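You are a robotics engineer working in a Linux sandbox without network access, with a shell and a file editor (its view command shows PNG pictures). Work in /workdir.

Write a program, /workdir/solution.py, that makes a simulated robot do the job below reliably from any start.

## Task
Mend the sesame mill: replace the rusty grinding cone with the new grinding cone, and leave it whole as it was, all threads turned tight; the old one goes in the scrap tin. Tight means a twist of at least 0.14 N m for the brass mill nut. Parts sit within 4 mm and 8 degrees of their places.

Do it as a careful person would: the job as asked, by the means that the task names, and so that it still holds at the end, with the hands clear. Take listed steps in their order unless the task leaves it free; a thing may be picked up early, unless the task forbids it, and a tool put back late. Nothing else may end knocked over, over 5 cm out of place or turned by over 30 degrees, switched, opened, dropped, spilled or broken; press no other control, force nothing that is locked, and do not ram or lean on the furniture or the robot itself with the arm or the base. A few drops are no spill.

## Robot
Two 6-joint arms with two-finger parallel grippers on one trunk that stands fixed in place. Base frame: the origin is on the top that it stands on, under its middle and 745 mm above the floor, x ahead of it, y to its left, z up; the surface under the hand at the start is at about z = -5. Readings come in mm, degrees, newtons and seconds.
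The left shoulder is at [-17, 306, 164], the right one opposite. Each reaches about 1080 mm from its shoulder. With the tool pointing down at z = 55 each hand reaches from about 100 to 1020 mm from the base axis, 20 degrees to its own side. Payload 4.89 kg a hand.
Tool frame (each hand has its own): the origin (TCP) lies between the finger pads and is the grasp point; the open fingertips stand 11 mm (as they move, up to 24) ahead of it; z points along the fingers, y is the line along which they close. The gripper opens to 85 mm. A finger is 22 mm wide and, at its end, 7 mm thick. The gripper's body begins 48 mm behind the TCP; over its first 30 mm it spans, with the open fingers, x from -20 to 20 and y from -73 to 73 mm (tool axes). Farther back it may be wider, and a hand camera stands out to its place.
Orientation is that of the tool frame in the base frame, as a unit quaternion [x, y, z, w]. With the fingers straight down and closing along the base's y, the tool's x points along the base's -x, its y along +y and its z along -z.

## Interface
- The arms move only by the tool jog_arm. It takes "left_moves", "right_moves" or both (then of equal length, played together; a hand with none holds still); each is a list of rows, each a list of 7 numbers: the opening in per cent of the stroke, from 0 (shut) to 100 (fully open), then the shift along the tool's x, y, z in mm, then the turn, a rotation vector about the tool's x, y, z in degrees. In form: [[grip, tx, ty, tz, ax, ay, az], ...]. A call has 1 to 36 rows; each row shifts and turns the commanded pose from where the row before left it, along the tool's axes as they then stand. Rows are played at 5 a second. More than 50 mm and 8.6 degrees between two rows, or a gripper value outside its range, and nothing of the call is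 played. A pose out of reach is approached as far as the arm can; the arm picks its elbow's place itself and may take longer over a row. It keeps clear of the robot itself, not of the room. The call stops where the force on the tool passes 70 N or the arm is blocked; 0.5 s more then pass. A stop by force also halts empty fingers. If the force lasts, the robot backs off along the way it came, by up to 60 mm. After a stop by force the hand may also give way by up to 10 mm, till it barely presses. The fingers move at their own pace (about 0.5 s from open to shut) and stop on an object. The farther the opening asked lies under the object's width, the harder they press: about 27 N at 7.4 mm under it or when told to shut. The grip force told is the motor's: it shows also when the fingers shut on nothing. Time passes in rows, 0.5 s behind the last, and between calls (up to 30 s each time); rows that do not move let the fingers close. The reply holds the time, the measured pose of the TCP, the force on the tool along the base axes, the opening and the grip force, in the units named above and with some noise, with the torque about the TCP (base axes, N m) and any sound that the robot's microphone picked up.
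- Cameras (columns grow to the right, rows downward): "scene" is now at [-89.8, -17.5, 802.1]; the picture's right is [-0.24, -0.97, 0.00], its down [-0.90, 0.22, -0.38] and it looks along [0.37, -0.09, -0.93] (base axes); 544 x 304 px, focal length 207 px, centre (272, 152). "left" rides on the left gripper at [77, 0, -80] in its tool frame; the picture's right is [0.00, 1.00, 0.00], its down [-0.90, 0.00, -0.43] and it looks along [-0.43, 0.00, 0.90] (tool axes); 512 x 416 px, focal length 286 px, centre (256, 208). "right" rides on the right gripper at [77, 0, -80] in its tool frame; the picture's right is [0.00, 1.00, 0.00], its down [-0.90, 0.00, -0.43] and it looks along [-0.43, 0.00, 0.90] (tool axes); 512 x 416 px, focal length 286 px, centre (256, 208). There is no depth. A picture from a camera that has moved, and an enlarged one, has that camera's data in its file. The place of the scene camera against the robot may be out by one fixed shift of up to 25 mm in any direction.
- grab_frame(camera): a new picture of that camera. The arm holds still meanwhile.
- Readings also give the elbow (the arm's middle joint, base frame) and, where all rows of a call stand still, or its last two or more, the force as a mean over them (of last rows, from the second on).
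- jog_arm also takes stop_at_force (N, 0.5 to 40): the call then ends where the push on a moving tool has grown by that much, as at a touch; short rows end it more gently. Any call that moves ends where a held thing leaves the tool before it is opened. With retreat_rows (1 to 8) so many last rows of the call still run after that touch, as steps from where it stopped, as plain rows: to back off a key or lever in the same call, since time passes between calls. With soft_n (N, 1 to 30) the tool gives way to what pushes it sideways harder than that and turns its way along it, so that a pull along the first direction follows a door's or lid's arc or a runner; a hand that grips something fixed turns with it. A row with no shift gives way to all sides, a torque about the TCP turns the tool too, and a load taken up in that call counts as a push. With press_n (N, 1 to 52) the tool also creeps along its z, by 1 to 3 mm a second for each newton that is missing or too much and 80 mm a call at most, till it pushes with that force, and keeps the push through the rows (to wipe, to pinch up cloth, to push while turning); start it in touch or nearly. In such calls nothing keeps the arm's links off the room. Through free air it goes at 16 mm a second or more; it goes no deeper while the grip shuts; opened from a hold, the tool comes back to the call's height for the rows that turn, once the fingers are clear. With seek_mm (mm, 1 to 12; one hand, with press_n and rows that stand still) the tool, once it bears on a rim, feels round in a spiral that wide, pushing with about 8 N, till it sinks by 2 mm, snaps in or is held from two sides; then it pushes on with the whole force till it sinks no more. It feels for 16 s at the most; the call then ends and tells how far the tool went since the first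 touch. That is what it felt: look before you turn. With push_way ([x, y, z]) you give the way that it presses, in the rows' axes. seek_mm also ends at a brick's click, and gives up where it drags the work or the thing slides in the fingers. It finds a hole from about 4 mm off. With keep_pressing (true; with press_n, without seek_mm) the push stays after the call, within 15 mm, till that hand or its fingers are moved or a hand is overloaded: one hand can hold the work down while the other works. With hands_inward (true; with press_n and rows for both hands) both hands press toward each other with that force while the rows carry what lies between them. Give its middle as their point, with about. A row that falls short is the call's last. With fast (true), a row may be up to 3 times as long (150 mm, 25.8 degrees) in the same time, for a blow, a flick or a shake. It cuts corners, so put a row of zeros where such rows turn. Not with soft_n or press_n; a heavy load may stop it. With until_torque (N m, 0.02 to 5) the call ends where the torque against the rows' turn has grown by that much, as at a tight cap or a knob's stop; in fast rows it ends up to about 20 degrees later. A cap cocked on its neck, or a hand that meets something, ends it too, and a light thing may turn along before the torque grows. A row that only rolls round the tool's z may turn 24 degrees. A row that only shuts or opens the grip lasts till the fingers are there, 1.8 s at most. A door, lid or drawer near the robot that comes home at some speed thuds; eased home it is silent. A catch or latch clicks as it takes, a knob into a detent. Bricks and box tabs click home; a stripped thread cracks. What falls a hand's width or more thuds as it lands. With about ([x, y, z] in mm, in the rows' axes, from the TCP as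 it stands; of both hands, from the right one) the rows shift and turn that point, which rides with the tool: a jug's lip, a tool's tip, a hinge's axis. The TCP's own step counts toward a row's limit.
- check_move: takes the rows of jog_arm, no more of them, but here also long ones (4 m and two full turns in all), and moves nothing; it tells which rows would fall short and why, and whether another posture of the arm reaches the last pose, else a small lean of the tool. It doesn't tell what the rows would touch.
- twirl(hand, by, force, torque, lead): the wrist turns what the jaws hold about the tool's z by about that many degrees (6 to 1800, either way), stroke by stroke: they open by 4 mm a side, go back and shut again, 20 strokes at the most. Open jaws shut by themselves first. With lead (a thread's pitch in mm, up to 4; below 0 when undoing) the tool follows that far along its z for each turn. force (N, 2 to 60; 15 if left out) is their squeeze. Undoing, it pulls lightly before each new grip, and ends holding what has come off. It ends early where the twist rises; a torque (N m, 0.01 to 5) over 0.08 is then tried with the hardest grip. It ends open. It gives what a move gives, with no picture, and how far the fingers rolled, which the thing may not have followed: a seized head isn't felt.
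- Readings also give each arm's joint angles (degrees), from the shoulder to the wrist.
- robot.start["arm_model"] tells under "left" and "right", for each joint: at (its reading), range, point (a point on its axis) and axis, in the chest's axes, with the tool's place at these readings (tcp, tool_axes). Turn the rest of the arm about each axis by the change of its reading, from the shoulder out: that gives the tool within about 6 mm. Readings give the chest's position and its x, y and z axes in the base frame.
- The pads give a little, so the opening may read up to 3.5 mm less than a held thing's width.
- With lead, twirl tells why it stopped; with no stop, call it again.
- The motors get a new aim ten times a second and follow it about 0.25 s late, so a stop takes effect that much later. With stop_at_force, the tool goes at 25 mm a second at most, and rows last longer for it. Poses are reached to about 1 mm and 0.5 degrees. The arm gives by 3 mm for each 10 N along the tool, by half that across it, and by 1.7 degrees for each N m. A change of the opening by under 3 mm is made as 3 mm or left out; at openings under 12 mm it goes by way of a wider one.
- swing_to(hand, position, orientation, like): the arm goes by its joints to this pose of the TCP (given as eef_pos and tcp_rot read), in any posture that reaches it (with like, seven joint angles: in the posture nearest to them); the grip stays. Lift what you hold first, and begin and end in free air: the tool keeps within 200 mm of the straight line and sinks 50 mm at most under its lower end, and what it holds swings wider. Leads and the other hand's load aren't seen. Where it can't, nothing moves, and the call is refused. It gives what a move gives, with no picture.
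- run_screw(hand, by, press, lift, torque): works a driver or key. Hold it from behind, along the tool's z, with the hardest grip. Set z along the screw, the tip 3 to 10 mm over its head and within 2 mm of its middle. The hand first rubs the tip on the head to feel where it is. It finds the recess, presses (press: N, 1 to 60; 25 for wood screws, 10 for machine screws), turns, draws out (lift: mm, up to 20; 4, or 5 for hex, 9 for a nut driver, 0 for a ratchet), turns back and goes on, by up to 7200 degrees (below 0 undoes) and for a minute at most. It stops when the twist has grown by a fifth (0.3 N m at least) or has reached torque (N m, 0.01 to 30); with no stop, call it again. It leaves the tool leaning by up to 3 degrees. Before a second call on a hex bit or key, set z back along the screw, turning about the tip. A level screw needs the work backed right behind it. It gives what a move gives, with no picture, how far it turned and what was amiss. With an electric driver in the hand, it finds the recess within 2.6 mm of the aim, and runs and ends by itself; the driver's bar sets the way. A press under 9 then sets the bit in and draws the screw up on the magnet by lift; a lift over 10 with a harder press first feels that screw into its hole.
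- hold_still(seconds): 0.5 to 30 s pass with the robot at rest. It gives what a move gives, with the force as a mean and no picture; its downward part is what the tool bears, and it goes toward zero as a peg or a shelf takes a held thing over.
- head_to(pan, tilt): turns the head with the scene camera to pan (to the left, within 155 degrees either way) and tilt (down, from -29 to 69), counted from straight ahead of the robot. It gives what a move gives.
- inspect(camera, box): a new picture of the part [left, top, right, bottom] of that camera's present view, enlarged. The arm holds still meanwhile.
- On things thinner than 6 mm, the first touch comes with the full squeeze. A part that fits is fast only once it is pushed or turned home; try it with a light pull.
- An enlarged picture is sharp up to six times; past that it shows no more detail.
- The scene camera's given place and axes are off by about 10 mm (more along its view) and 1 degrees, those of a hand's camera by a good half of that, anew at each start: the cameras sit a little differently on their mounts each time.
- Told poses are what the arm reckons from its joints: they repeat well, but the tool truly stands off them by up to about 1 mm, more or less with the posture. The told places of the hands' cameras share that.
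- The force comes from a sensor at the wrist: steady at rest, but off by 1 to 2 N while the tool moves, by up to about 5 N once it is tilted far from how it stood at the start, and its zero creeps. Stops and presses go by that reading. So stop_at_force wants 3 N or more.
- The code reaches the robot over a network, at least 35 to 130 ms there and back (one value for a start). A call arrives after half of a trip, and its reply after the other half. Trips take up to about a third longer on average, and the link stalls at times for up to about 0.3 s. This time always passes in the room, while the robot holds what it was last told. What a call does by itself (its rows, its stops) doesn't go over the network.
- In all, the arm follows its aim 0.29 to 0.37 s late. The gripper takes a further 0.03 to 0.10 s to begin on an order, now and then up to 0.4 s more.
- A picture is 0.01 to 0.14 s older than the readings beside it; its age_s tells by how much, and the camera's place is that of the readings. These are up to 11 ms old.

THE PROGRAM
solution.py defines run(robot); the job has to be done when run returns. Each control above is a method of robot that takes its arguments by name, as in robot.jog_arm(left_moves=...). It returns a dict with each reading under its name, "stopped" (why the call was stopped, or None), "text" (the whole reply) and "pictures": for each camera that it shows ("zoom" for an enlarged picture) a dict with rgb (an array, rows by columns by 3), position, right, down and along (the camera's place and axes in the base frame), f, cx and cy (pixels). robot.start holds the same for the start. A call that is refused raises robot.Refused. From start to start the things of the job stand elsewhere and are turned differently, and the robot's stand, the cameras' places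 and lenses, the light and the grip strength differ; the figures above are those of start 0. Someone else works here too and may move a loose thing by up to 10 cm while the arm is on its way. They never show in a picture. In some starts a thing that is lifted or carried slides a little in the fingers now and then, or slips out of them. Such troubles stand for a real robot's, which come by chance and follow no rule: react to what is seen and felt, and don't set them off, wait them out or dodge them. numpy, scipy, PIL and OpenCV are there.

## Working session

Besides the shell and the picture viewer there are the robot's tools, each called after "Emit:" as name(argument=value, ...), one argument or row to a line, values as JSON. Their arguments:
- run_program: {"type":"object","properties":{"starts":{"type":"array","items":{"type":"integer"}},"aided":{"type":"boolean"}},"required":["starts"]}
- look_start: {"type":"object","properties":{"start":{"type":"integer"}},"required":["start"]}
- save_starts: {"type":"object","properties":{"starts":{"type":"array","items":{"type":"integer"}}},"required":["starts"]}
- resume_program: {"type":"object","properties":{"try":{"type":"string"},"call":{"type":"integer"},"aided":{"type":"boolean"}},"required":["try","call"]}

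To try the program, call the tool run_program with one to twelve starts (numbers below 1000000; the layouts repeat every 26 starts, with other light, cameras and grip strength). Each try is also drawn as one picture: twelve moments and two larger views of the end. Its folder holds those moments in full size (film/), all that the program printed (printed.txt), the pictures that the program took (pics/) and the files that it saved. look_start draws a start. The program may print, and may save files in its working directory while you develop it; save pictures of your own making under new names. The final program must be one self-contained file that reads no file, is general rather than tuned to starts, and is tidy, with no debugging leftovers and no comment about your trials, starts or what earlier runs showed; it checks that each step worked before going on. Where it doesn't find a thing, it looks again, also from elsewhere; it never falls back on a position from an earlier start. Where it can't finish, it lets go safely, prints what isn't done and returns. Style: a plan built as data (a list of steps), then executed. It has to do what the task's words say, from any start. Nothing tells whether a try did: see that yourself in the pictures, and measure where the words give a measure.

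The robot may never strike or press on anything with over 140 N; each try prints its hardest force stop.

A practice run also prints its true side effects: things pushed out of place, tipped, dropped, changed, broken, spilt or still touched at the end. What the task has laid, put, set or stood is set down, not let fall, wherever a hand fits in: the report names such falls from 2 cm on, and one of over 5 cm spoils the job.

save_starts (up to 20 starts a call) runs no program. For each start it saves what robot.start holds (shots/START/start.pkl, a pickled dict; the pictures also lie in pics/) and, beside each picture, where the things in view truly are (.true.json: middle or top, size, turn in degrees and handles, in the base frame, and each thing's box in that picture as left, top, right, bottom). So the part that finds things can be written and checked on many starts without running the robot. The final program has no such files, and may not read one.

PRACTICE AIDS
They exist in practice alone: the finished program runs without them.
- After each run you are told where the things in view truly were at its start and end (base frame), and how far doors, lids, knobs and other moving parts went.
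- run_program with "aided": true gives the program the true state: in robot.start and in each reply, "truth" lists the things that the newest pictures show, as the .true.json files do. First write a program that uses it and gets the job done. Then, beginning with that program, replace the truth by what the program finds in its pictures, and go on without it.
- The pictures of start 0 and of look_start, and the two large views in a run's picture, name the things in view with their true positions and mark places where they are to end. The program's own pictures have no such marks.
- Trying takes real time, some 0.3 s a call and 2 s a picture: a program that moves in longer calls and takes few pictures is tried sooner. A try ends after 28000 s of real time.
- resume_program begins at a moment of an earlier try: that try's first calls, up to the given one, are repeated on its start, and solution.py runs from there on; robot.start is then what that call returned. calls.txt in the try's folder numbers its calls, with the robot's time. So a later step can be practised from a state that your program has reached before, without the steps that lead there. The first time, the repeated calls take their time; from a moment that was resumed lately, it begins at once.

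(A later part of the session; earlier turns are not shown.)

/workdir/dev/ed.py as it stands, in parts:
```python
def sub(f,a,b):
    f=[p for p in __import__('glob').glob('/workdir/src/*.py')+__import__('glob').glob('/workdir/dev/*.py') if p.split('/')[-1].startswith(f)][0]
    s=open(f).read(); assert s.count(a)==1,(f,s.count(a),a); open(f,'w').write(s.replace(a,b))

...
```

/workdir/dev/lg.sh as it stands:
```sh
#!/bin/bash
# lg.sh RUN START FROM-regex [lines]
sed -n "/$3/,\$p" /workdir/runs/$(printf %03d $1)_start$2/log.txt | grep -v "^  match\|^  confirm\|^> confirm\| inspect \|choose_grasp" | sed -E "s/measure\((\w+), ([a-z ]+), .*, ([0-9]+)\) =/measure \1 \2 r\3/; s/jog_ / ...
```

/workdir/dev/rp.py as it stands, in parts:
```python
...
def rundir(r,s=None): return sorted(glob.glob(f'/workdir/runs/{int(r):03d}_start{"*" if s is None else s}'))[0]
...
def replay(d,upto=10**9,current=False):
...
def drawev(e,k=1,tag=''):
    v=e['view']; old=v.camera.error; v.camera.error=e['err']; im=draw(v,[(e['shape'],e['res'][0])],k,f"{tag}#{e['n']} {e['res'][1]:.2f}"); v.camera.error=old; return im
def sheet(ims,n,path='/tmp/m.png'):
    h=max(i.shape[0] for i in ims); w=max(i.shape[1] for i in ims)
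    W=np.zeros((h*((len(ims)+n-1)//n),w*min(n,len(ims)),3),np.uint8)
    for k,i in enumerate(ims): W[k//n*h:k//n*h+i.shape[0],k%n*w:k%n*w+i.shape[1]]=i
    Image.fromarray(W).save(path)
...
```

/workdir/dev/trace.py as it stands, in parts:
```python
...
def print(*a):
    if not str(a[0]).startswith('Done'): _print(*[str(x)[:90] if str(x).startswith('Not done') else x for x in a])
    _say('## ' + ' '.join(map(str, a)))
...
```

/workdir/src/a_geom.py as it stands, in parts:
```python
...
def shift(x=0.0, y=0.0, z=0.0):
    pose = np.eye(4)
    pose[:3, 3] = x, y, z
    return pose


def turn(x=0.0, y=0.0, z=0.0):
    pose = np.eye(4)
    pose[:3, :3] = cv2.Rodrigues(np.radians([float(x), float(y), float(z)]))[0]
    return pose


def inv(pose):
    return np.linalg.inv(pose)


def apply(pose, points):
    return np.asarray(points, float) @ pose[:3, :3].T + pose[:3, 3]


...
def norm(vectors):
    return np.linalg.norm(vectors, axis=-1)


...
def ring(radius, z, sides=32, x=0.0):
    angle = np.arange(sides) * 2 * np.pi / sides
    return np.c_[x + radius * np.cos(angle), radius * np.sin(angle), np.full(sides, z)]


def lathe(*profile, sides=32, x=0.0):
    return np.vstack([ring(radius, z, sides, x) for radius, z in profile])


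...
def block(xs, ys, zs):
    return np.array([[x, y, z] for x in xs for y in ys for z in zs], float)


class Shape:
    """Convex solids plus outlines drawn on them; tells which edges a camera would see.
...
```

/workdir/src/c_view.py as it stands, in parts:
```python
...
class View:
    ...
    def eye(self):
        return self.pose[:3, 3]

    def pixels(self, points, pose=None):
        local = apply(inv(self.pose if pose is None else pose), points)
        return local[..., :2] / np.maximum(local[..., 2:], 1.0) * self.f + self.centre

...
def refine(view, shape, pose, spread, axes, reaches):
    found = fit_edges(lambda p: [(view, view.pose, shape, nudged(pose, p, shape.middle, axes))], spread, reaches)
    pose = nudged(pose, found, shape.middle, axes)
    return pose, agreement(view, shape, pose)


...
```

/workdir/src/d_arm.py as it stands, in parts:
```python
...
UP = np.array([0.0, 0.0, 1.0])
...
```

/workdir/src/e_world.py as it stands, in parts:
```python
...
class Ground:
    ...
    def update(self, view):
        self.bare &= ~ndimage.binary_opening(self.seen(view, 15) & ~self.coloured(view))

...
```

```bash
cd /workdir && dev/lg.sh 21 15 "> take(rusty" 60 190; echo; dev/lg.sh 21 7 "> take(new" 200 170 | grep -E "measure|TRUE|take|put"
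```

```text
> take(rusty cone,in the scrap tin)
> reach_for(rusty cone,in the scrap tin)
> travel((225.38 242.94 240.25 y-103.8 t165.0)
 #125 t223.7 r18 g52  [225.2,242.9,240.2] F[-1.2,0.1,1.0] M[0.06,-0.15,0.05] w44.5 f0.1 r-10.2  
 measure right mill r12 [(220.09 219.63 -3.61 y-73.8 t0.0),0.77]
 measure right rusty cone r4 [(219.77 219.66 79.28 y-73.4 t0.1),0.74]
> travel((225.19 242.66 240.18 y-103.5 t165.1)
 #128 t226.6 r2 g52  [225.2,242.9,240.2] F[-0.8,0.0,0.8] M[0.06,-0.1,0.03] w44.5 f0.1 r-10.7  
 #129 t230.6 r4 g52 {S} [220.6,222.5,163.5] F[-1.0,0.4,0.6] M[0.0,-0.13,0.04] w44.5 f0.1 r-11.0  
 #130 t231.9 r2 g0  [220.7,222.4,163.9] F[-0.6,-0.5,1.8] M[-0.04,-0.11,0.04] w24.0 f38.4 r-11.0  
 TRUE rusty grinding cone ([220.0,219.0,129.0],-82.0,0)
 #131 t235.1 r12 g0  [220.4,222.6,298.0] F[-1.3,0.5,-1.8] M[-0.04,-0.18,0.03] w24.0 f38.7 r-11.0  
 TRUE rusty grinding cone ([220.0,220.0,263.0],-82.0,0)
> put(rusty cone,on the table)
 measure_hold() = None hold [-18.94  -0.23  82.61] rv [14.74  0.4 ]
> travel((347.69 -98.74 126.08 y-148.0 t165.1)
 #133 t238.8 r11 g0  [348.1,-98.4,126.4] F[-1.2,-0.1,-2.2] M[0.04,-0.13,0.02] w24.0 f38.5 r-1.7  
 TRUE rusty grinding cone ([345.0,-100.0,92.0],-126.0,0)
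 TRUE shed crock ([525.0,-462.0,72.0],-94.0,0)
 measure_hold() = None hold [-18.96  -0.25  82.5 ] rv [14.8   0.34]
 #135 grab_frame {'camera': 'right'} 
 #136 t240.5 r2 g0  [347.8,-97.8,126.2] F[-1.0,0.2,-2.0] M[0.0,-0.11,0.04] w24.0 f38.9 r-6.9  
 TRUE rusty grinding cone ([345.0,-100.0,92.0],-120.0,0)
 #137 t241.7 r2 g0  [347.7,-97.9,85.3] F[-1.2,-0.4,-1.7] M[0.11,-0.18,0.02] w24.0 f39.0 r-6.9  
 TRUE rusty grinding cone ([345.0,-100.0,51.0],-120.0,0)
 #138 t243.0 r3 g0  [347.5,-98.3,84.8] F[-1.0,-0.4,-1.9] M[0.09,-0.13,0.02] w24.0 f38.7 r-6.9  
 TRUE rusty grinding cone ([345.0,-100.0,50.0],-120.0,0)
 #139 t244.6 r4 g0 {S} [347.4,-98.4,80.6] F[-1.5,-0.7,1.3] M[0.07,-0.1,0.01] w24.0 f38.7 r-6.9  
 TRUE rusty grinding cone ([345.0,-100.0,46.0],-120.0,0)
 #140 t245.9 r3 g0  [347.4,-98.4,80.6] F[-1.6,-0.4,1.4] M[0.02,-0.13,0.02] w24.0 f39.1 r-6.9  
 lower((347.51 -98.34 80.98 y-141.6 t165.0),0.00) = -0.38
> let_go()
 #141 t247.3 r2 g47  [347.3,-98.4,79.7] F[-0.9,-0.3,0.3] M[0.08,-0.12,0.03] w40.5 f0.0 r-6.9  
 TRUE rusty grinding cone ([344.0,-100.0,46.0],-120.0,0)
 #142 t248.9 r4 g47  [363.6,-86.1,157.3] F[-0.9,0.0,-0.7] M[-0.01,-0.08,0.0] w40.5 f0.0 r-6.7  
 measure right rusty cone r12 [(344.53 -100.47 -3.62 y60.1 t0.0),0.58]
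> take(rusty cone,in the scrap tin)
> reach_for(rusty cone,in the scrap tin)
> travel((365.14 -88.55 157.25 y-149.9 t165.0)
 #144 t252.5 r3 g52  [365.2,-88.8,157.0] F[-1.1,-0.3,-0.4] M[0.05,-0.12,0.0] w44.5 f0.1 r-0.3  
 measure right rusty cone r12 [(344.49 -100.34 -3.62 y59.9 t0.0),0.56]
> travel((365.13 -88.48 157.25 y-150.1 t165.0)
 #146 t256.0 r2 g52  [365.2,-88.8,157.0] F[-1.3,-0.2,-0.3] M[0.05,-0.15,-0.01] w44.5 f0.0 r0.2  
 #147 t259.9 r4 g52 {S} [347.1,-99.1,79.9] F[-0.9,-0.2,0.3] M[0.05,-0.13,0.02] w44.5 f0.1 r0.1  
 #148 t261.9 r2 g0  [347.2,-99.0,80.0] F[-1.4,-0.3,0.8] M[0.08,-0.12,0.05] w24.8 f39.5 r0.1  
 TRUE rusty grinding cone ([344.0,-101.0,46.0],-121.0,0)
 #149 t263.5 r4 g0  [346.9,-99.4,124.9] F[-0.3,0.0,-2.5] M[0.02,-0.01,0.0] w17.5 f38.6 r0.1  
 TRUE rusty grinding cone ([344.0,-101.0,60.0],-151.0,0)
> put(rusty cone,on the table)
 measure_hold() = None hold [-18.47   0.    81.5 ] rv [14.58  0.01]
> travel((347.51 -113.58 124.90 y-150.0 t165.3)
 #151 t265.4 r2 g0  [348.0,-113.5,125.0] F[-1.1,0.7,-1.7] M[-0.05,-0.13,0.05] w17.5 f38.6 r-1.4  
 TRUE rusty grinding cone ([345.0,-115.0,60.0],-151.0,0)
 measure_hold() = None hold [-18.47   0.    81.5 ] rv [14.58  0.01]
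 #153 grab_frame {'camera': 'right'} 
 #154 t266.9 r1 g0  [347.7,-113.4,125.4] F[-0.7,0.1,-1.9] M[0.01,-0.08,0.03] w17.5 f38.5 r-1.8  
 TRUE rusty grinding cone ([345.0,-115.0,60.0],-150.0,0)
 #155 t268.1 r2 g0  [350.1,-111.9,106.9] F[-6.9,-4.1,64.0] M[-0.05,0.01,0.01] w18.0 f38.7 r-1.7  
 TRUE rusty grinding cone ([346.0,-114.0,46.0],-150.0,2)
 #156 t269.0 r1 g0  [351.3,-111.0,106.9] F[-0.7,-1.0,22.4] M[0.14,-0.27,-0.01] w18.0 f38.6 r-1.7 STOP stopped in row 1 (right hand): the force on the tool passed its limit at 104 N (the read

> take(new cone,on the mill)
 measure right new cone r12 [(191.25 -119.63 -7.79 y10.7 t0.0),0.71]
 TRUE new grinding cone ([192.0,-119.0,42.0],11.0,0)
 TRUE new grinding cone ([191.0,-120.0,88.0],11.0,0)
> put(new cone,on the mill)
 measure_hold() = None hold [-0.15 -0.14 83.71] rv [-0.37  0.19]
 TRUE new grinding cone ([207.0,224.0,261.0],34.0,0)
 measure_hold() = None hold [ 0.44 -0.02 83.67] rv [-0.23  0.24]
 measure right mill r12 [(206.21 224.03 -7.79 y-144.7 t0.0),0.67]
 TRUE new grinding cone ([207.0,224.0,245.0],34.0,0)
 TRUE new grinding cone ([206.0,225.0,245.0],34.0,0)
 TRUE new grinding cone ([206.0,225.0,244.0],34.0,0)
 TRUE new grinding cone ([207.0,224.0,245.0],34.0,0)
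 TRUE new grinding cone ([207.0,224.0,237.0],34.0,0)
 TRUE new grinding cone ([207.0,224.0,215.0],34.0,0)
 TRUE new grinding cone ([206.0,224.0,194.0],34.0,0)
 TRUE new grinding cone ([207.0,224.0,194.0],34.0,0)
 TRUE new grinding cone ([207.0,224.0,171.0],34.0,0)
 TRUE new grinding cone ([206.0,224.0,150.0],34.0,0)
 TRUE new grinding cone ([206.0,224.0,129.0],34.0,0)
 TRUE new grinding cone ([206.0,224.0,125.0],35.0,0)
 TRUE new grinding cone ([206.0,224.0,125.0],42.0,0)
 measure right mill r12 [(206.33 224.10 -7.79 y-144.7 t0.0),0.71]
 measure right new cone r4 [(206.10 224.14 75.81 y42.9 t0.0),0.67]
> take(crank,on the mill)
 measure right crank r12 [(390.30 -114.86 -7.79 y149.8 t0.0),0.81]
 TRUE mill crank ([354.0,-94.0,59.0],150.0,0)
> put(crank,on the mill)
 measure_hold() = None hold [ 0.03  0.08 26.79] rv [ 0.24 -0.13]
 TRUE mill crank ([172.0,201.0,231.0],-145.0,0)
 measure_hold() = None hold [ 0.74  0.25 26.03] rv [-0.05 -0.32]
 TRUE mill crank ([172.0,200.0,231.0],-145.0,0)
 measure right mill r12 [(206.30 223.91 -7.79 y-144.6 t0.0),0.73]
 TRUE mill crank ([176.0,195.0,233.0],-137.0,0)
 TRUE mill crank ([176.0,195.0,200.0],-137.0,0)
 TRUE mill crank ([176.0,195.0,201.0],-137.0,0)
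 TRUE mill crank ([175.0,195.0,201.0],-137.0,0)
 TRUE mill crank ([175.0,195.0,193.0],-137.0,0)
 TRUE mill crank ([175.0,195.0,185.0],-137.0,0)
 TRUE mill crank ([175.0,195.0,182.0],-137.0,0)
 TRUE new grinding cone ([206.0,224.0,126.0],42.0,1)
 TRUE mill crank ([173.0,195.0,180.0],-137.0,4)
 measure right mill r12 [(206.19 224.11 -7.79 y-144.5 t0.0),0.72]
 measure right crank r4 [(204.88 223.59 159.30 y-137.5 t3.6),0.70]
> take(nut,on the mill)
 measure right nut r12 [(209.95 20.57 -7.79 y-4.1 t0.0),0.81]
 TRUE brass mill nut ([210.0,21.0,0.0],-162.0,0)
 TRUE brass mill nut ([210.0,20.0,45.0],-162.0,0)
> put(nut,on the mill)
 measure_hold() = None hold [-0.12 -0.15 26.25] rv [-0.1   0.22]
 TRUE brass mill nut ([206.0,223.0,219.0],-152.0,0)
 TRUE brass mill nut ([206.0,224.0,219.0],-152.0,0)
 measure_hold() = None hold [-0.04  0.18 26.35] rv [-0.08  0.19]
 measure right mill r12 [(206.25 223.64 -7.79 y-144.7 t0.0),0.74]
 TRUE brass mill nut ([206.0,224.0,203.0],-152.0,0)
 TRUE brass mill nut ([206.0,224.0,202.0],-153.0,0)
 TRUE mill crank ([174.0,195.0,180.0],-138.0,4)
 TRUE brass mill nut ([206.0,224.0,192.0],-153.0,0)
 measure right mill r12 [(206.24 224.24 -7.79 y-144.7 t0.0),0.75]
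 measure right nut r4 [(206.41 223.88 184.05 y1.1 t0.0),0.89]
 measure right mill r12 [(206.18 224.32 -7.79 y-144.7 t0.0),0.74]
 measure right nut r4 [(206.35 223.98 183.99 y-5.8 t0.0),0.89]
 TRUE mill crank ([173.0,195.0,180.0],-138.0,4)
 TRUE brass mill nut ([206.0,224.0,191.0],-92.0,0)
 TRUE brass mill nut ([206.0,224.0,190.0],-27.0,0)
 TRUE mill crank ([174.0,195.0,180.0],-138.0,4)
 TRUE brass mill nut ([206.0,224.0,189.0],39.0,0)
 TRUE mill crank ([173.0,195.0,180.0],-137.0,4)
 TRUE mill crank ([173.0,195.0,180.0],-138.0,4)
 TRUE brass mill nut ([206.0,224.0,188.0],104.0,0)
```

```bash
cd /workdir && dev/lg.sh 21 15 "#156 " 26 150; echo; dev/lg.sh 21 17 "calibrate(" 70 200 | cut -c1-200 | head -60
```

```text
 #156 t269.0 r1 g0  [351.3,-111.0,106.9] F[-0.7,-1.0,22.4] M[0.14,-0.27,-0.01] w18.0 f38.6 r-1.7 STOP stopped in row 1 (right hand): the force on the 
 TRUE rusty grinding cone ([346.0,-114.0,47.0],-150.0,2)
## Setback: stopped in row 1 (right hand): the force on the tool passed its limit at 104 N (the readings are from after the stop)
> recover()
 #157 t271.1 r7 g0  [349.8,-111.4,186.8] F[-0.8,0.2,-2.6] M[0.01,-0.07,0.02] w17.5 f39.0 r-1.7  
 TRUE rusty grinding cone ([344.0,-115.0,126.0],-150.0,3)
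> put(rusty cone,on the table)
 TRUE rusty grinding cone ([344.0,-114.0,126.0],-150.0,3)
 measure_hold() = None hold [-18.47   0.    81.5 ] rv [14.58  0.01]
> travel((347.51 -113.58 124.90 y-150.0 t165.3)
 #159 t273.1 r3 g0  [346.5,-113.7,124.6] F[-0.7,0.0,-1.8] M[0.04,-0.09,0.01] w17.5 f39.1 r-1.8  
 TRUE rusty grinding cone ([341.0,-117.0,64.0],-150.0,3)
 measure_hold() = None hold [-18.47   0.    81.5 ] rv [14.58  0.01]
 #161 grab_frame {'camera': 'right'} 
 #162 t274.6 r1 g0  [346.5,-113.7,124.7] F[-0.6,-0.1,-2.0] M[0.05,-0.06,0.01] w17.5 f38.8 r-1.8  
 #163 t276.0 r2 g0  [352.2,-110.9,107.2] F[-3.0,-1.3,63.0] M[0.03,-0.02,0.0] w17.5 f38.7 r-1.8  
 TRUE rusty grinding cone ([345.0,-115.0,48.0],-150.0,7)
 #164 t276.9 r1 g0  [353.1,-110.8,108.0] F[0.6,1.3,0.1] M[-0.03,-0.12,0.05] w17.5 f38.9 r-1.9 STOP stopped in row 1 (right hand): the force on the too
## Setback: stopped in row 1 (right hand): the force on the tool passed its limit at 100 N (the readings are from after the stop)
> recover()
 #165 t279.1 r7 g0  [352.4,-110.5,186.8] F[-1.1,-0.2,-2.2] M[0.06,-0.16,0.0] w17.5 f39.2 r-1.8  
 TRUE rusty grinding cone ([345.0,-115.0,127.0],-150.0,8)
> put(rusty cone,on the table)
 measure_hold() = None hold [-18.47   0.    81.5 ] rv [14.58  0.01]
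> travel((347.51 -113.58 124.90 y-150.0 t165.3)
 #167 t281.0 r3 g0  [347.3,-114.1,123.7] F[-0.9,-0.2,-1.8] M[0.07,-0.12,0.0] w17.5 f38.7 r-1.4  

 calibrate() = None err [ 5.07 -3.91 -2.64] [ 0.23 -0.14  0.58] mill (243.15 58.46 -6.95 y-56.6 t0.0)
 measure right crank r6 [(243.73 57.41 159.97 y-65.9 t3.3),0.60]
## Done: measure the mill.
> travel((97.68 -75.05 300.00 y121.1 t180.0)
 #35 t47.7 r7 g100  [97.4,-75.1,299.4] F[0.5,-0.6,-0.4] M[0.1,0.08,-0.02] w85.1 f0.0 r119.8  
 measure right new cone r25 [(60.29 -111.92 20.82 y-111.9 t98.6),0.42]
> take(new cone,on the table)
> reach_for(new cone,on the table)
> travel((68.36 -98.01 85.52 y46.8 t143.5)
 #37 t57.5 r36 g52  [74.9,-93.2,410.0] F[1.7,-0.7,-1.6] M[0.19,0.14,0.1] w44.2 f0.1 r-90.1  
 #38 t61.8 r19 g52  [68.7,-98.3,92.7] F[1.2,-1.1,-1.3] M[0.21,0.08,0.13] w44.2 f0.1 r-148.8  ["right hand out of reach,approached as far as the arm can: row 18 (row 18: the arm would meet the robot's 
 measure right new cone r12 [(62.79 -109.90 20.58 y-122.9 t99.3),0.42]
> travel((72.51 -97.09 85.70 y45.3 t144.3)
 #40 t64.2 r2 g52  [68.7,-98.0,93.1] F[0.8,-1.4,-1.0] M[0.23,0.05,0.12] w44.2 f0.0 r-148.9  ["right hand out of reach,approached as far as the arm can: row 1 (row 1: the arm would meet the robot's bod
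## Setback: the right hand fell short of its goal.
> recover()
 #41 t66.3 r7 g52  [68.9,-98.1,173.5] F[0.8,-1.0,-1.7] M[0.23,0.01,0.09] w44.2 f0.1 r-148.9  
> travel((98.67 -76.04 300.00 y0.8 t180.0)
 #42 t69.5 r12 g52  [98.4,-75.3,300.7] F[0.2,-0.3,-1.1] M[0.05,0.04,-0.02] w44.2 f0.0 r-119.7  
 measure right new cone r25 [(59.66 -112.89 23.23 y-73.4 t101.6),0.46]
> take(new cone,on the table)
> reach_for(new cone,on the table)
> travel((115.73 -77.64 99.61 y-138.4 t170.9)
 #44 t76.6 r24 g52  [115.8,-78.0,99.8] F[0.3,-0.1,0.4] M[0.03,0.07,0.03] w44.2 f0.0 r10.3  
 measure right new cone r12 [(62.66 -109.61 19.32 y-68.8 t98.9),0.43]
> travel((116.85 -77.99 98.58 y-139.2 t169.2)
 #46 t79.2 r2 g52  [116.4,-78.0,98.6] F[0.4,-0.5,-0.4] M[0.12,0.08,0.02] w44.2 f0.1 r10.8  
 #47 t83.1 r4 g52 {S} [115.0,-63.2,20.1] F[0.5,-0.3,0.2] M[0.06,0.09,0.03] w44.2 f0.0 r12.8  
 #48 t84.4 r2 g0  [115.1,-63.1,20.3] F[1.1,0.3,0.8] M[-0.03,0.09,0.04] w25.0 f44.7 r12.8  
 TRUE new grinding cone ([99.0,-76.0,12.0],111.0,99)
 #49 t85.9 r4 g0  [114.7,-63.9,67.5] F[0.0,-0.9,-2.5] M[0.21,-0.03,-0.01] w25.0 f45.1 r12.8  
 TRUE new grinding cone ([99.0,-77.0,59.0],112.0,99)
> put(new cone,on the table)
 TRUE new grinding cone ([98.0,-77.0,59.0],112.0,99)
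 measure_hold() = None hold [69.7   0.   -6.08] rv [-55.44  -0.23]
> travel((404.69 -95.45 73.84 y-149.9 t165.4)
 #51 t91.7 r22 g0  [404.2,-96.0,73.1] F[1.4,-0.5,-2.0] M[0.13,0.16,0.04] w24.0 f45.3 r-3.4  
 TRUE new grinding cone ([388.0,-105.0,60.0],123.0,89)
 TRUE shed crock ([473.0,-462.0,69.0],-96.0,0)
 measure_hold() = None hold [69.7   0.   -6.08] rv [-55.44  -0.23]
 #53 grab_frame {'camera': 'right'} 
 #54 t93.0 r1 g0  [404.6,-94.7,74.0] F[1.1,-0.8,-2.6] M[0.16,0.1,0.04] w24.0 f44.8 r-3.3  
 TRUE new grinding cone ([388.0,-104.0,61.0],123.0,89)
 #55 t94.1 r2 g0  [404.9,-95.7,32.8] F[0.8,-0.1,-2.2] M[0.07,0.06,0.01] w24.0 f44.3 r-3.4  
 TRUE new grinding cone ([388.0,-105.0,20.0],123.0,89)
 #56 t95.4 r3 g0  [405.0,-95.7,33.0] F[0.6,-0.5,-2.1] M[0.12,0.03,0.02] w24.0 f44.7 r-3.4  
 #57 t97.0 r4 g0 {S} [405.4,-95.3,29.1] F[2.1,0.0,2.2] M[0.03,0.31,0.05] w24.0 f44.2 r-3.3  
 TRUE new grinding cone ([389.0,-105.0,16.0],122.0,89)
 #58 t98.3 r3 g0  [405.4,-95.3,29.0] F[2.3,0.0,2.4] M[0.04,0.33,0.05] w24.0 f45.0 r-3.3  
 lower((404.69 -95.45 28.84 y-149.9 t165.4),0.00) = 0.16
> let_go()
 #59 t100.0 r2 g47  [405.2,-95.4,29.2] F[1.5,-0.7,-1.0] M[0.13,0.2,0.03] w40.3 f0.1 r-3.3  
 TRUE new grinding cone ([395.0,-101.0,12.0],98.0,99)
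 #60 t101.5 r4 g47  [386.3,-105.1,105.5] F[1.2,-0.1,-0.9] M[0.05,0.17,0.0] w40.3 f0.0 r-3.2  
 measure right new cone r12 [None,0.26]
 #62 grab_frame {'camera': 'right'} 
 measure right new cone r25 [None,0.24]
 spot(right,new cone) = None
> find(new cone)
> travel((345.55 -129.72 300.00 y-153.7 t180.0)
```

```bash
cd /workdir && cat > /tmp/t.py <<'E'
import sys; sys.path.insert(0,'/workdir/dev')
from rp import *
ns,b,ev,views=replay(rundir(21,17),63)
E=[e for e in ev if e['shape'] is b.new_cone.kind.shape and e['n']>34]
ims=[drawev(max([e for e in E if e['n']==n],key=lambda e:e['res'][1]),.75) for n in sorted({e['n'] for e in E})]
sheet(ims,4)
E
python /tmp/t.py; dev/lg.sh 21 121 "Done: measure the mill" 42 170; ls runs/021_start121/film
```

```text
## Done: measure the mill.
> travel((168.53 -82.19 300.00 y110.0 t180.0)
 #38 t55.5 r7 g100  [167.8,-82.0,299.9] F[0.0,0.4,-0.1] M[-0.05,0.01,0.0] w85.0 f0.1 r120.2  
 measure right new cone r25 [(182.58 -39.76 15.07 y-124.1 t72.0),0.59]
> take(new cone,on the table)
> reach_for(new cone,on the table)
> travel((181.40 -59.14 114.28 y-110.5 t146.8)
 #40 t63.7 r28 g52  [180.9,-58.8,114.3] F[-0.6,0.6,1.1] M[0.01,-0.14,0.09] w44.1 f0.1 r-13.2  
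 measure right new cone r12 [(182.35 -40.11 13.28 y-92.6 t70.8),0.48]
> travel((143.05 -116.48 126.85 y-108.1 t167.7)
 #42 t67.9 r9 g52  [143.2,-116.7,126.6] F[-0.6,0.4,0.3] M[-0.07,-0.07,0.01] w44.1 f0.0 r-20.1  
 #43 t71.9 r4 g52 {S} [155.0,-105.5,48.6] F[-0.1,-0.4,1.0] M[0.04,0.01,0.02] w44.1 f0.0 r-20.5  
 #44 t74.0 r2 g0  [154.8,-105.6,48.5] F[0.1,-0.5,0.6] M[0.06,0.01,0.02] w24.1 f44.0 r-20.9  
 TRUE new grinding cone ([165.0,-83.0,30.0],-53.0,70)
 #45 t75.7 r4 g0  [155.7,-105.4,93.3] F[-0.4,-0.6,-2.5] M[0.04,-0.04,0.01] w24.1 f44.0 r-21.0  
 TRUE new grinding cone ([165.0,-83.0,75.0],-53.0,70)
> put(new cone,on the table)
 measure_hold() = None hold [-63.09   0.    47.86] rv [49.73 -0.21]
> travel((370.20 -99.71 122.11 y179.6 t119.8)
 #47 t82.5 r24 g0  [352.1,-99.0,131.3] F[-3.2,0.4,-2.3] M[-0.07,-0.27,0.05] w24.1 f43.9 r9.6 STOP stopped in row 23 (right hand): the arm was blocked (forearm on somethin
 TRUE new grinding cone ([344.0,-99.0,102.0],-156.0,1)
 TRUE shed crock ([473.0,-462.0,74.0],-96.0,0)
## Setback: stopped in row 23 (right hand): the arm was blocked (forearm on something outside)
> recover()
 #48 t84.8 r7 g0  [351.8,-98.9,211.3] F[-3.4,0.0,-2.6] M[-0.03,-0.22,0.0] w24.1 f43.7 r9.6  
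 TRUE new grinding cone ([343.0,-99.0,182.0],-156.0,1)
> put(new cone,on the table)
 measure_hold() = None hold [-63.09   0.    47.86] rv [49.73 -0.21]
> travel((370.20 -99.71 122.11 y179.6 t119.8)
 #50 t86.6 r4 g0  [360.4,-99.5,173.5] F[-3.3,0.3,-2.6] M[-0.06,-0.23,0.04] w24.1 f43.9 r9.6 STOP stopped in row 4 (right hand): the arm was blocked (forearm on something 
 TRUE new grinding cone ([351.0,-99.0,144.0],-157.0,1)
## Setback: stopped in row 4 (right hand): the arm was blocked (forearm on something outside)
> recover()
 #51 t88.8 r7 g0  [359.1,-100.2,253.9] F[-3.1,-0.3,-3.3] M[-0.03,-0.13,-0.04] w24.1 f43.2 r9.6  
 TRUE new grinding cone ([350.0,-100.0,225.0],-157.0,1)
> put(new cone,on the table)
 measure_hold() = None hold [-63.09   0.    47.86] rv [49.73 -0.21]
> travel((370.20 -99.71 122.11 y179.6 t119.8)
 #53 t90.4 r5 g0  [359.9,-99.3,241.9] F[-3.1,-0.1,-2.4] M[-0.01,-0.22,0.0] w24.1 f44.0 r9.6 STOP stopped in row 3 (right hand): the arm was blocked (forearm on something 
 TRUE new grinding cone ([351.0,-99.0,213.0],-157.0,1)
## Setback: stopped in row 3 (right hand): the arm was blocked (forearm on something outside)
> recover()
00_0s.png
01_4s.png
02_4s.png
03_10s.png
04_24s.png
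05_30s.png
06_48s.png
07_56s.png
08_72s.png
09_89s.png
10_94s.png
11_106s.png
```

View /tmp/m.png

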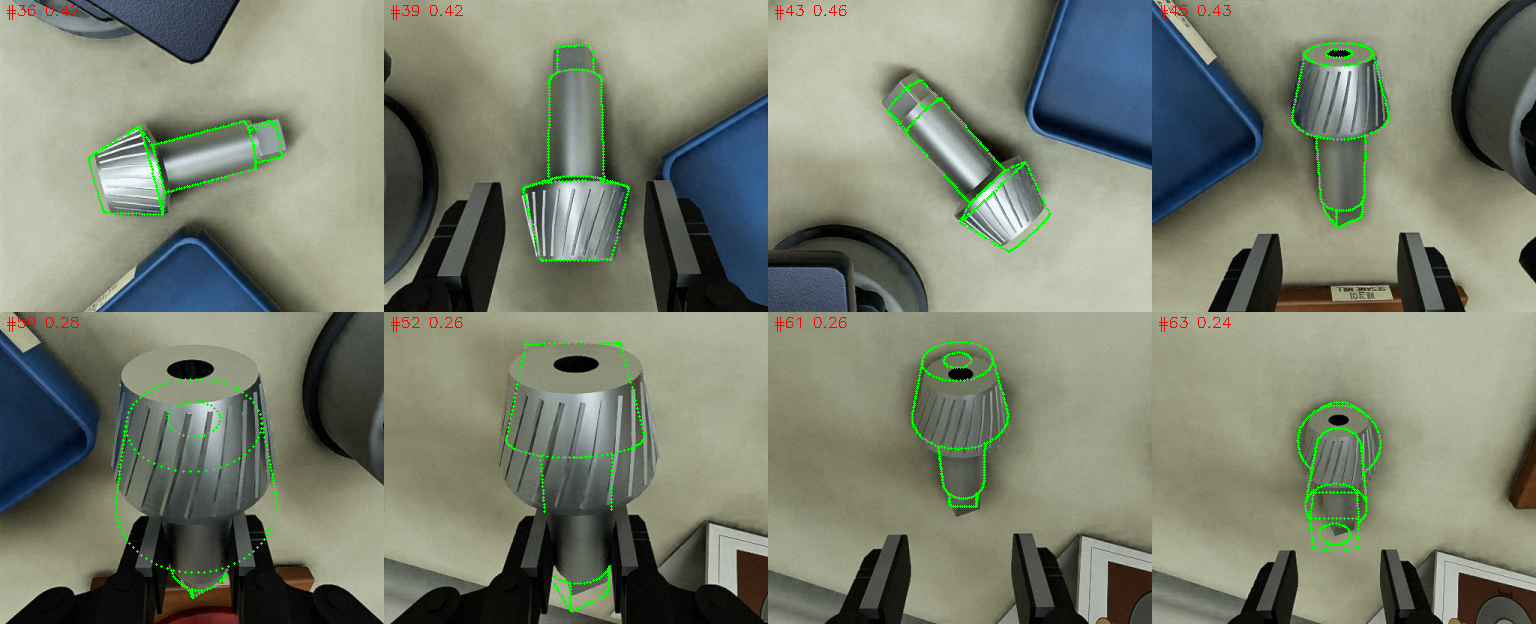

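```bash
cd /workdir && cat > /tmp/t.py <<'E'
import sys; sys.path.insert(0,'/workdir/dev')
from rp import *
ns,b,ev,views=replay(rundir(21,17),63)
def crop(v,x,y,w,h,k): return cv2.resize(v.rgb[y:y+h,x:x+w],None,fx=k,fy=k,interpolation=cv2.INTER_CUBIC)
ims=[crop(views[36],100,110,300,220,2.5),crop(views[43],130,80,300,270,2.5)]
ns,b,ev,views=replay(rundir(21,121),48)
ims+=[cv2.resize(views[n].rgb,None,fx=1.4,fy=1.4) for n in (39,46)]
sheet(ims,2)
E
python /tmp/t.py
```

```text
(no output)
```

View /tmp/m.png

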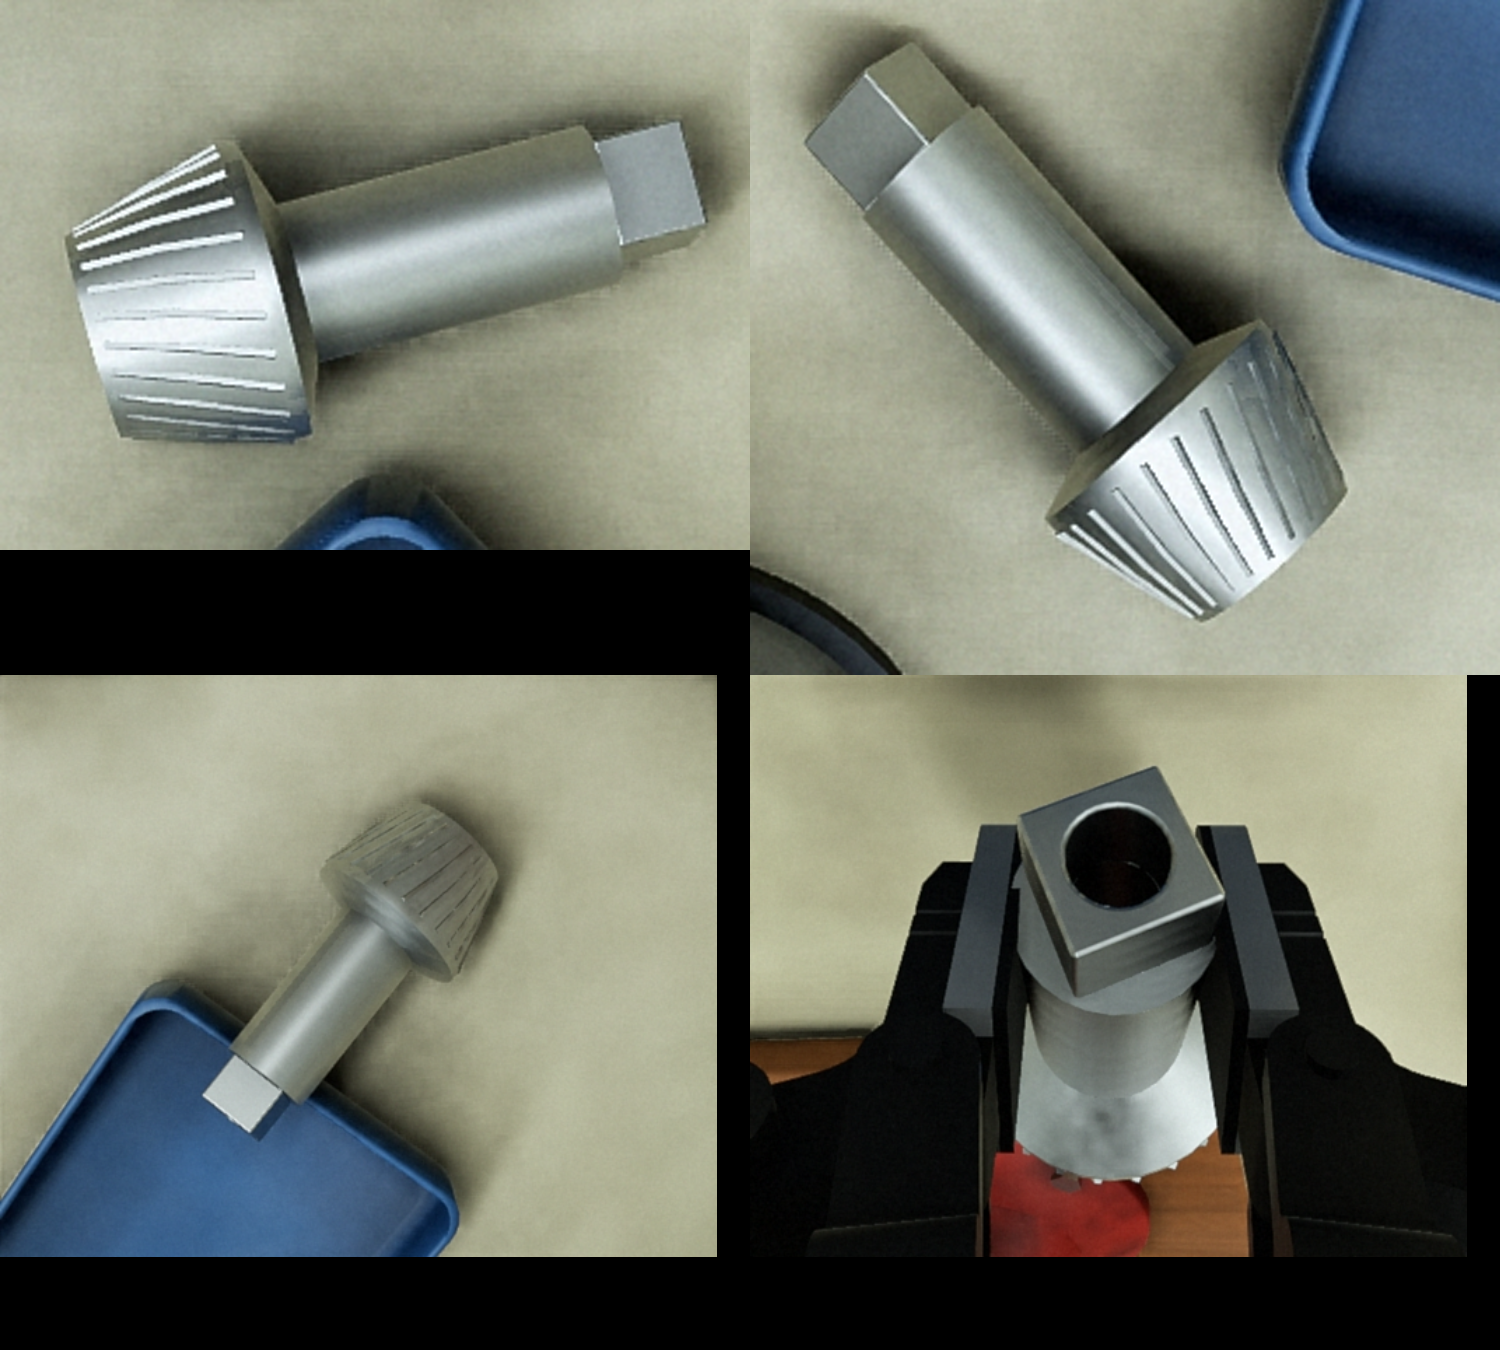

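```bash
cd /workdir && cat > /tmp/t.py <<'E'
import sys; sys.path.insert(0,'/workdir/dev')
from rp import *
ns,b,ev,views=replay(rundir(21,17),46); globals().update({k:v for k,v in ns.items() if k!='print'})
# silhouette corners picked in the crops: (foot, widest, stem foot, stem top) on both sides
P={36:((100,110),[[(66,236),(121,436)],[(236,140),(314,433)],[(277,204),(319,362)],[(583,125),(623,279)]]),
   43:((130,80),[[(1206-750,622),(1348-750,490)],[(1046-750,519),(1262-750,318)],[(1091-750,444),(1195-750,345)],[(864-750,210),(978-750,105)]])}
def pose(x): return shift(*x[:3])@turn(z=x[3])@turn(y=x[4])
def res(x):
    T=pose(x); out=[]
    for n,(o,pts) in P.items():
        v=views[n]; eye=apply(inv(T),v.eye); side=np.cross(UP,eye); side/=norm(side)
        for (r,z),pair in zip([(x[5],0),(x[6],x[7]),(x[8],x[9]),(x[8],x[10])],pts):
            px=(np.array(pair)+.5)/2.5-.5+o; q=v.pixels(apply(T,[side*r+z*UP,-side*r+z*UP]))
            out.append(min((q-px,q[::-1]-px),key=lambda d:abs(d).sum()).ravel())
    return np.concatenate(out)
r=least_squares(res,[62,-110,20,43,99,16,24,30,13,35,85]); print(r.x.round(1),abs(r.fun).max())
for rr in ((15.2,24.1,30,34),(17,24.1,30,36),(16.5,24.1,30,35),(16.5,24,30,34),(17,24,30,35),(16,24,30,35)):
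  for roll in (22.5,-22.5):
    sh=Shape([lathe((rr[0],0),(rr[1],rr[2]),(13,rr[3])),lathe((13,rr[3]),(13,85)),block((-8.75,8.75),(-8.75,8.75),(85,100))],marks=[(ring(5.9,100),(0,0,1)),(ring(5.9,0),(0,0,-1))])
    V=[views[n] for n in (36,39,43,45)]
    F=[refine(v,sh,pose(r.x)@turn(z=roll),(5,5,5,2,2,2),np.eye(4),(2,1.5,1,.7,.5,.4)) for v in V]
    print(rr,roll,[round(f[1],2) for f in F],[f[0][2,3].round(1) for f in F])
E
python /tmp/t.py
```

```text
[  62.6 -110.    20.3   43.3   99.5   16.2   24.    30.5   12.4   34.4
   86.2] 3.7623720632600453
(15.2, 24.1, 30, 34) 22.5 [0.61, 0.61, 0.61, 0.46] [np.float64(21.3), np.float64(20.3), np.float64(22.5), np.float64(19.3)]
(15.2, 24.1, 30, 34) -22.5 [0.67, 0.69, 0.71, 0.55] [np.float64(21.1), np.float64(20.4), np.float64(22.1), np.float64(19.3)]
(17, 24.1, 30, 36) 22.5 [0.49, 0.49, 0.54, 0.58] [np.float64(21.4), np.float64(20.5), np.float64(20.7), np.float64(19.1)]
(17, 24.1, 30, 36) -22.5 [0.53, 0.55, 0.64, 0.65] [np.float64(20.9), np.float64(20.4), np.float64(20.0), np.float64(19.1)]
(16.5, 24.1, 30, 35) 22.5 [0.49, 0.5, 0.56, 0.58] [np.float64(21.1), np.float64(20.4), np.float64(21.1), np.float64(19.5)]
(16.5, 24.1, 30, 35) -22.5 [0.54, 0.58, 0.67, 0.67] [np.float64(20.8), np.float64(20.4), np.float64(20.7), np.float64(19.5)]
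(16.5, 24, 30, 34) 22.5 [0.61, 0.6, 0.62, 0.58] [np.float64(20.9), np.float64(20.2), np.float64(21.0), np.float64(19.7)]
(16.5, 24, 30, 34) -22.5 [0.65, 0.68, 0.73, 0.66] [np.float64(20.6), np.float64(20.3), np.float64(20.3), np.float64(19.7)]
(17, 24, 30, 35) 22.5 [0.5, 0.49, 0.56, 0.57] [np.float64(21.6), np.float64(20.5), np.float64(21.1), np.float64(19.4)]
(17, 24, 30, 35) -22.5 [0.55, 0.57, 0.66, 0.63] [np.float64(21.1), np.float64(20.4), np.float64(20.2), np.float64(19.4)]
(16, 24, 30, 35) 22.5 [0.49, 0.51, 0.56, 0.53] [np.float64(21.2), np.float64(20.4), np.float64(21.7), np.float64(19.7)]
(16, 24, 30, 35) -22.5 [0.55, 0.59, 0.67, 0.62] [np.float64(20.8), np.float64(20.5), np.float64(21.2), np.float64(19.6)]
```

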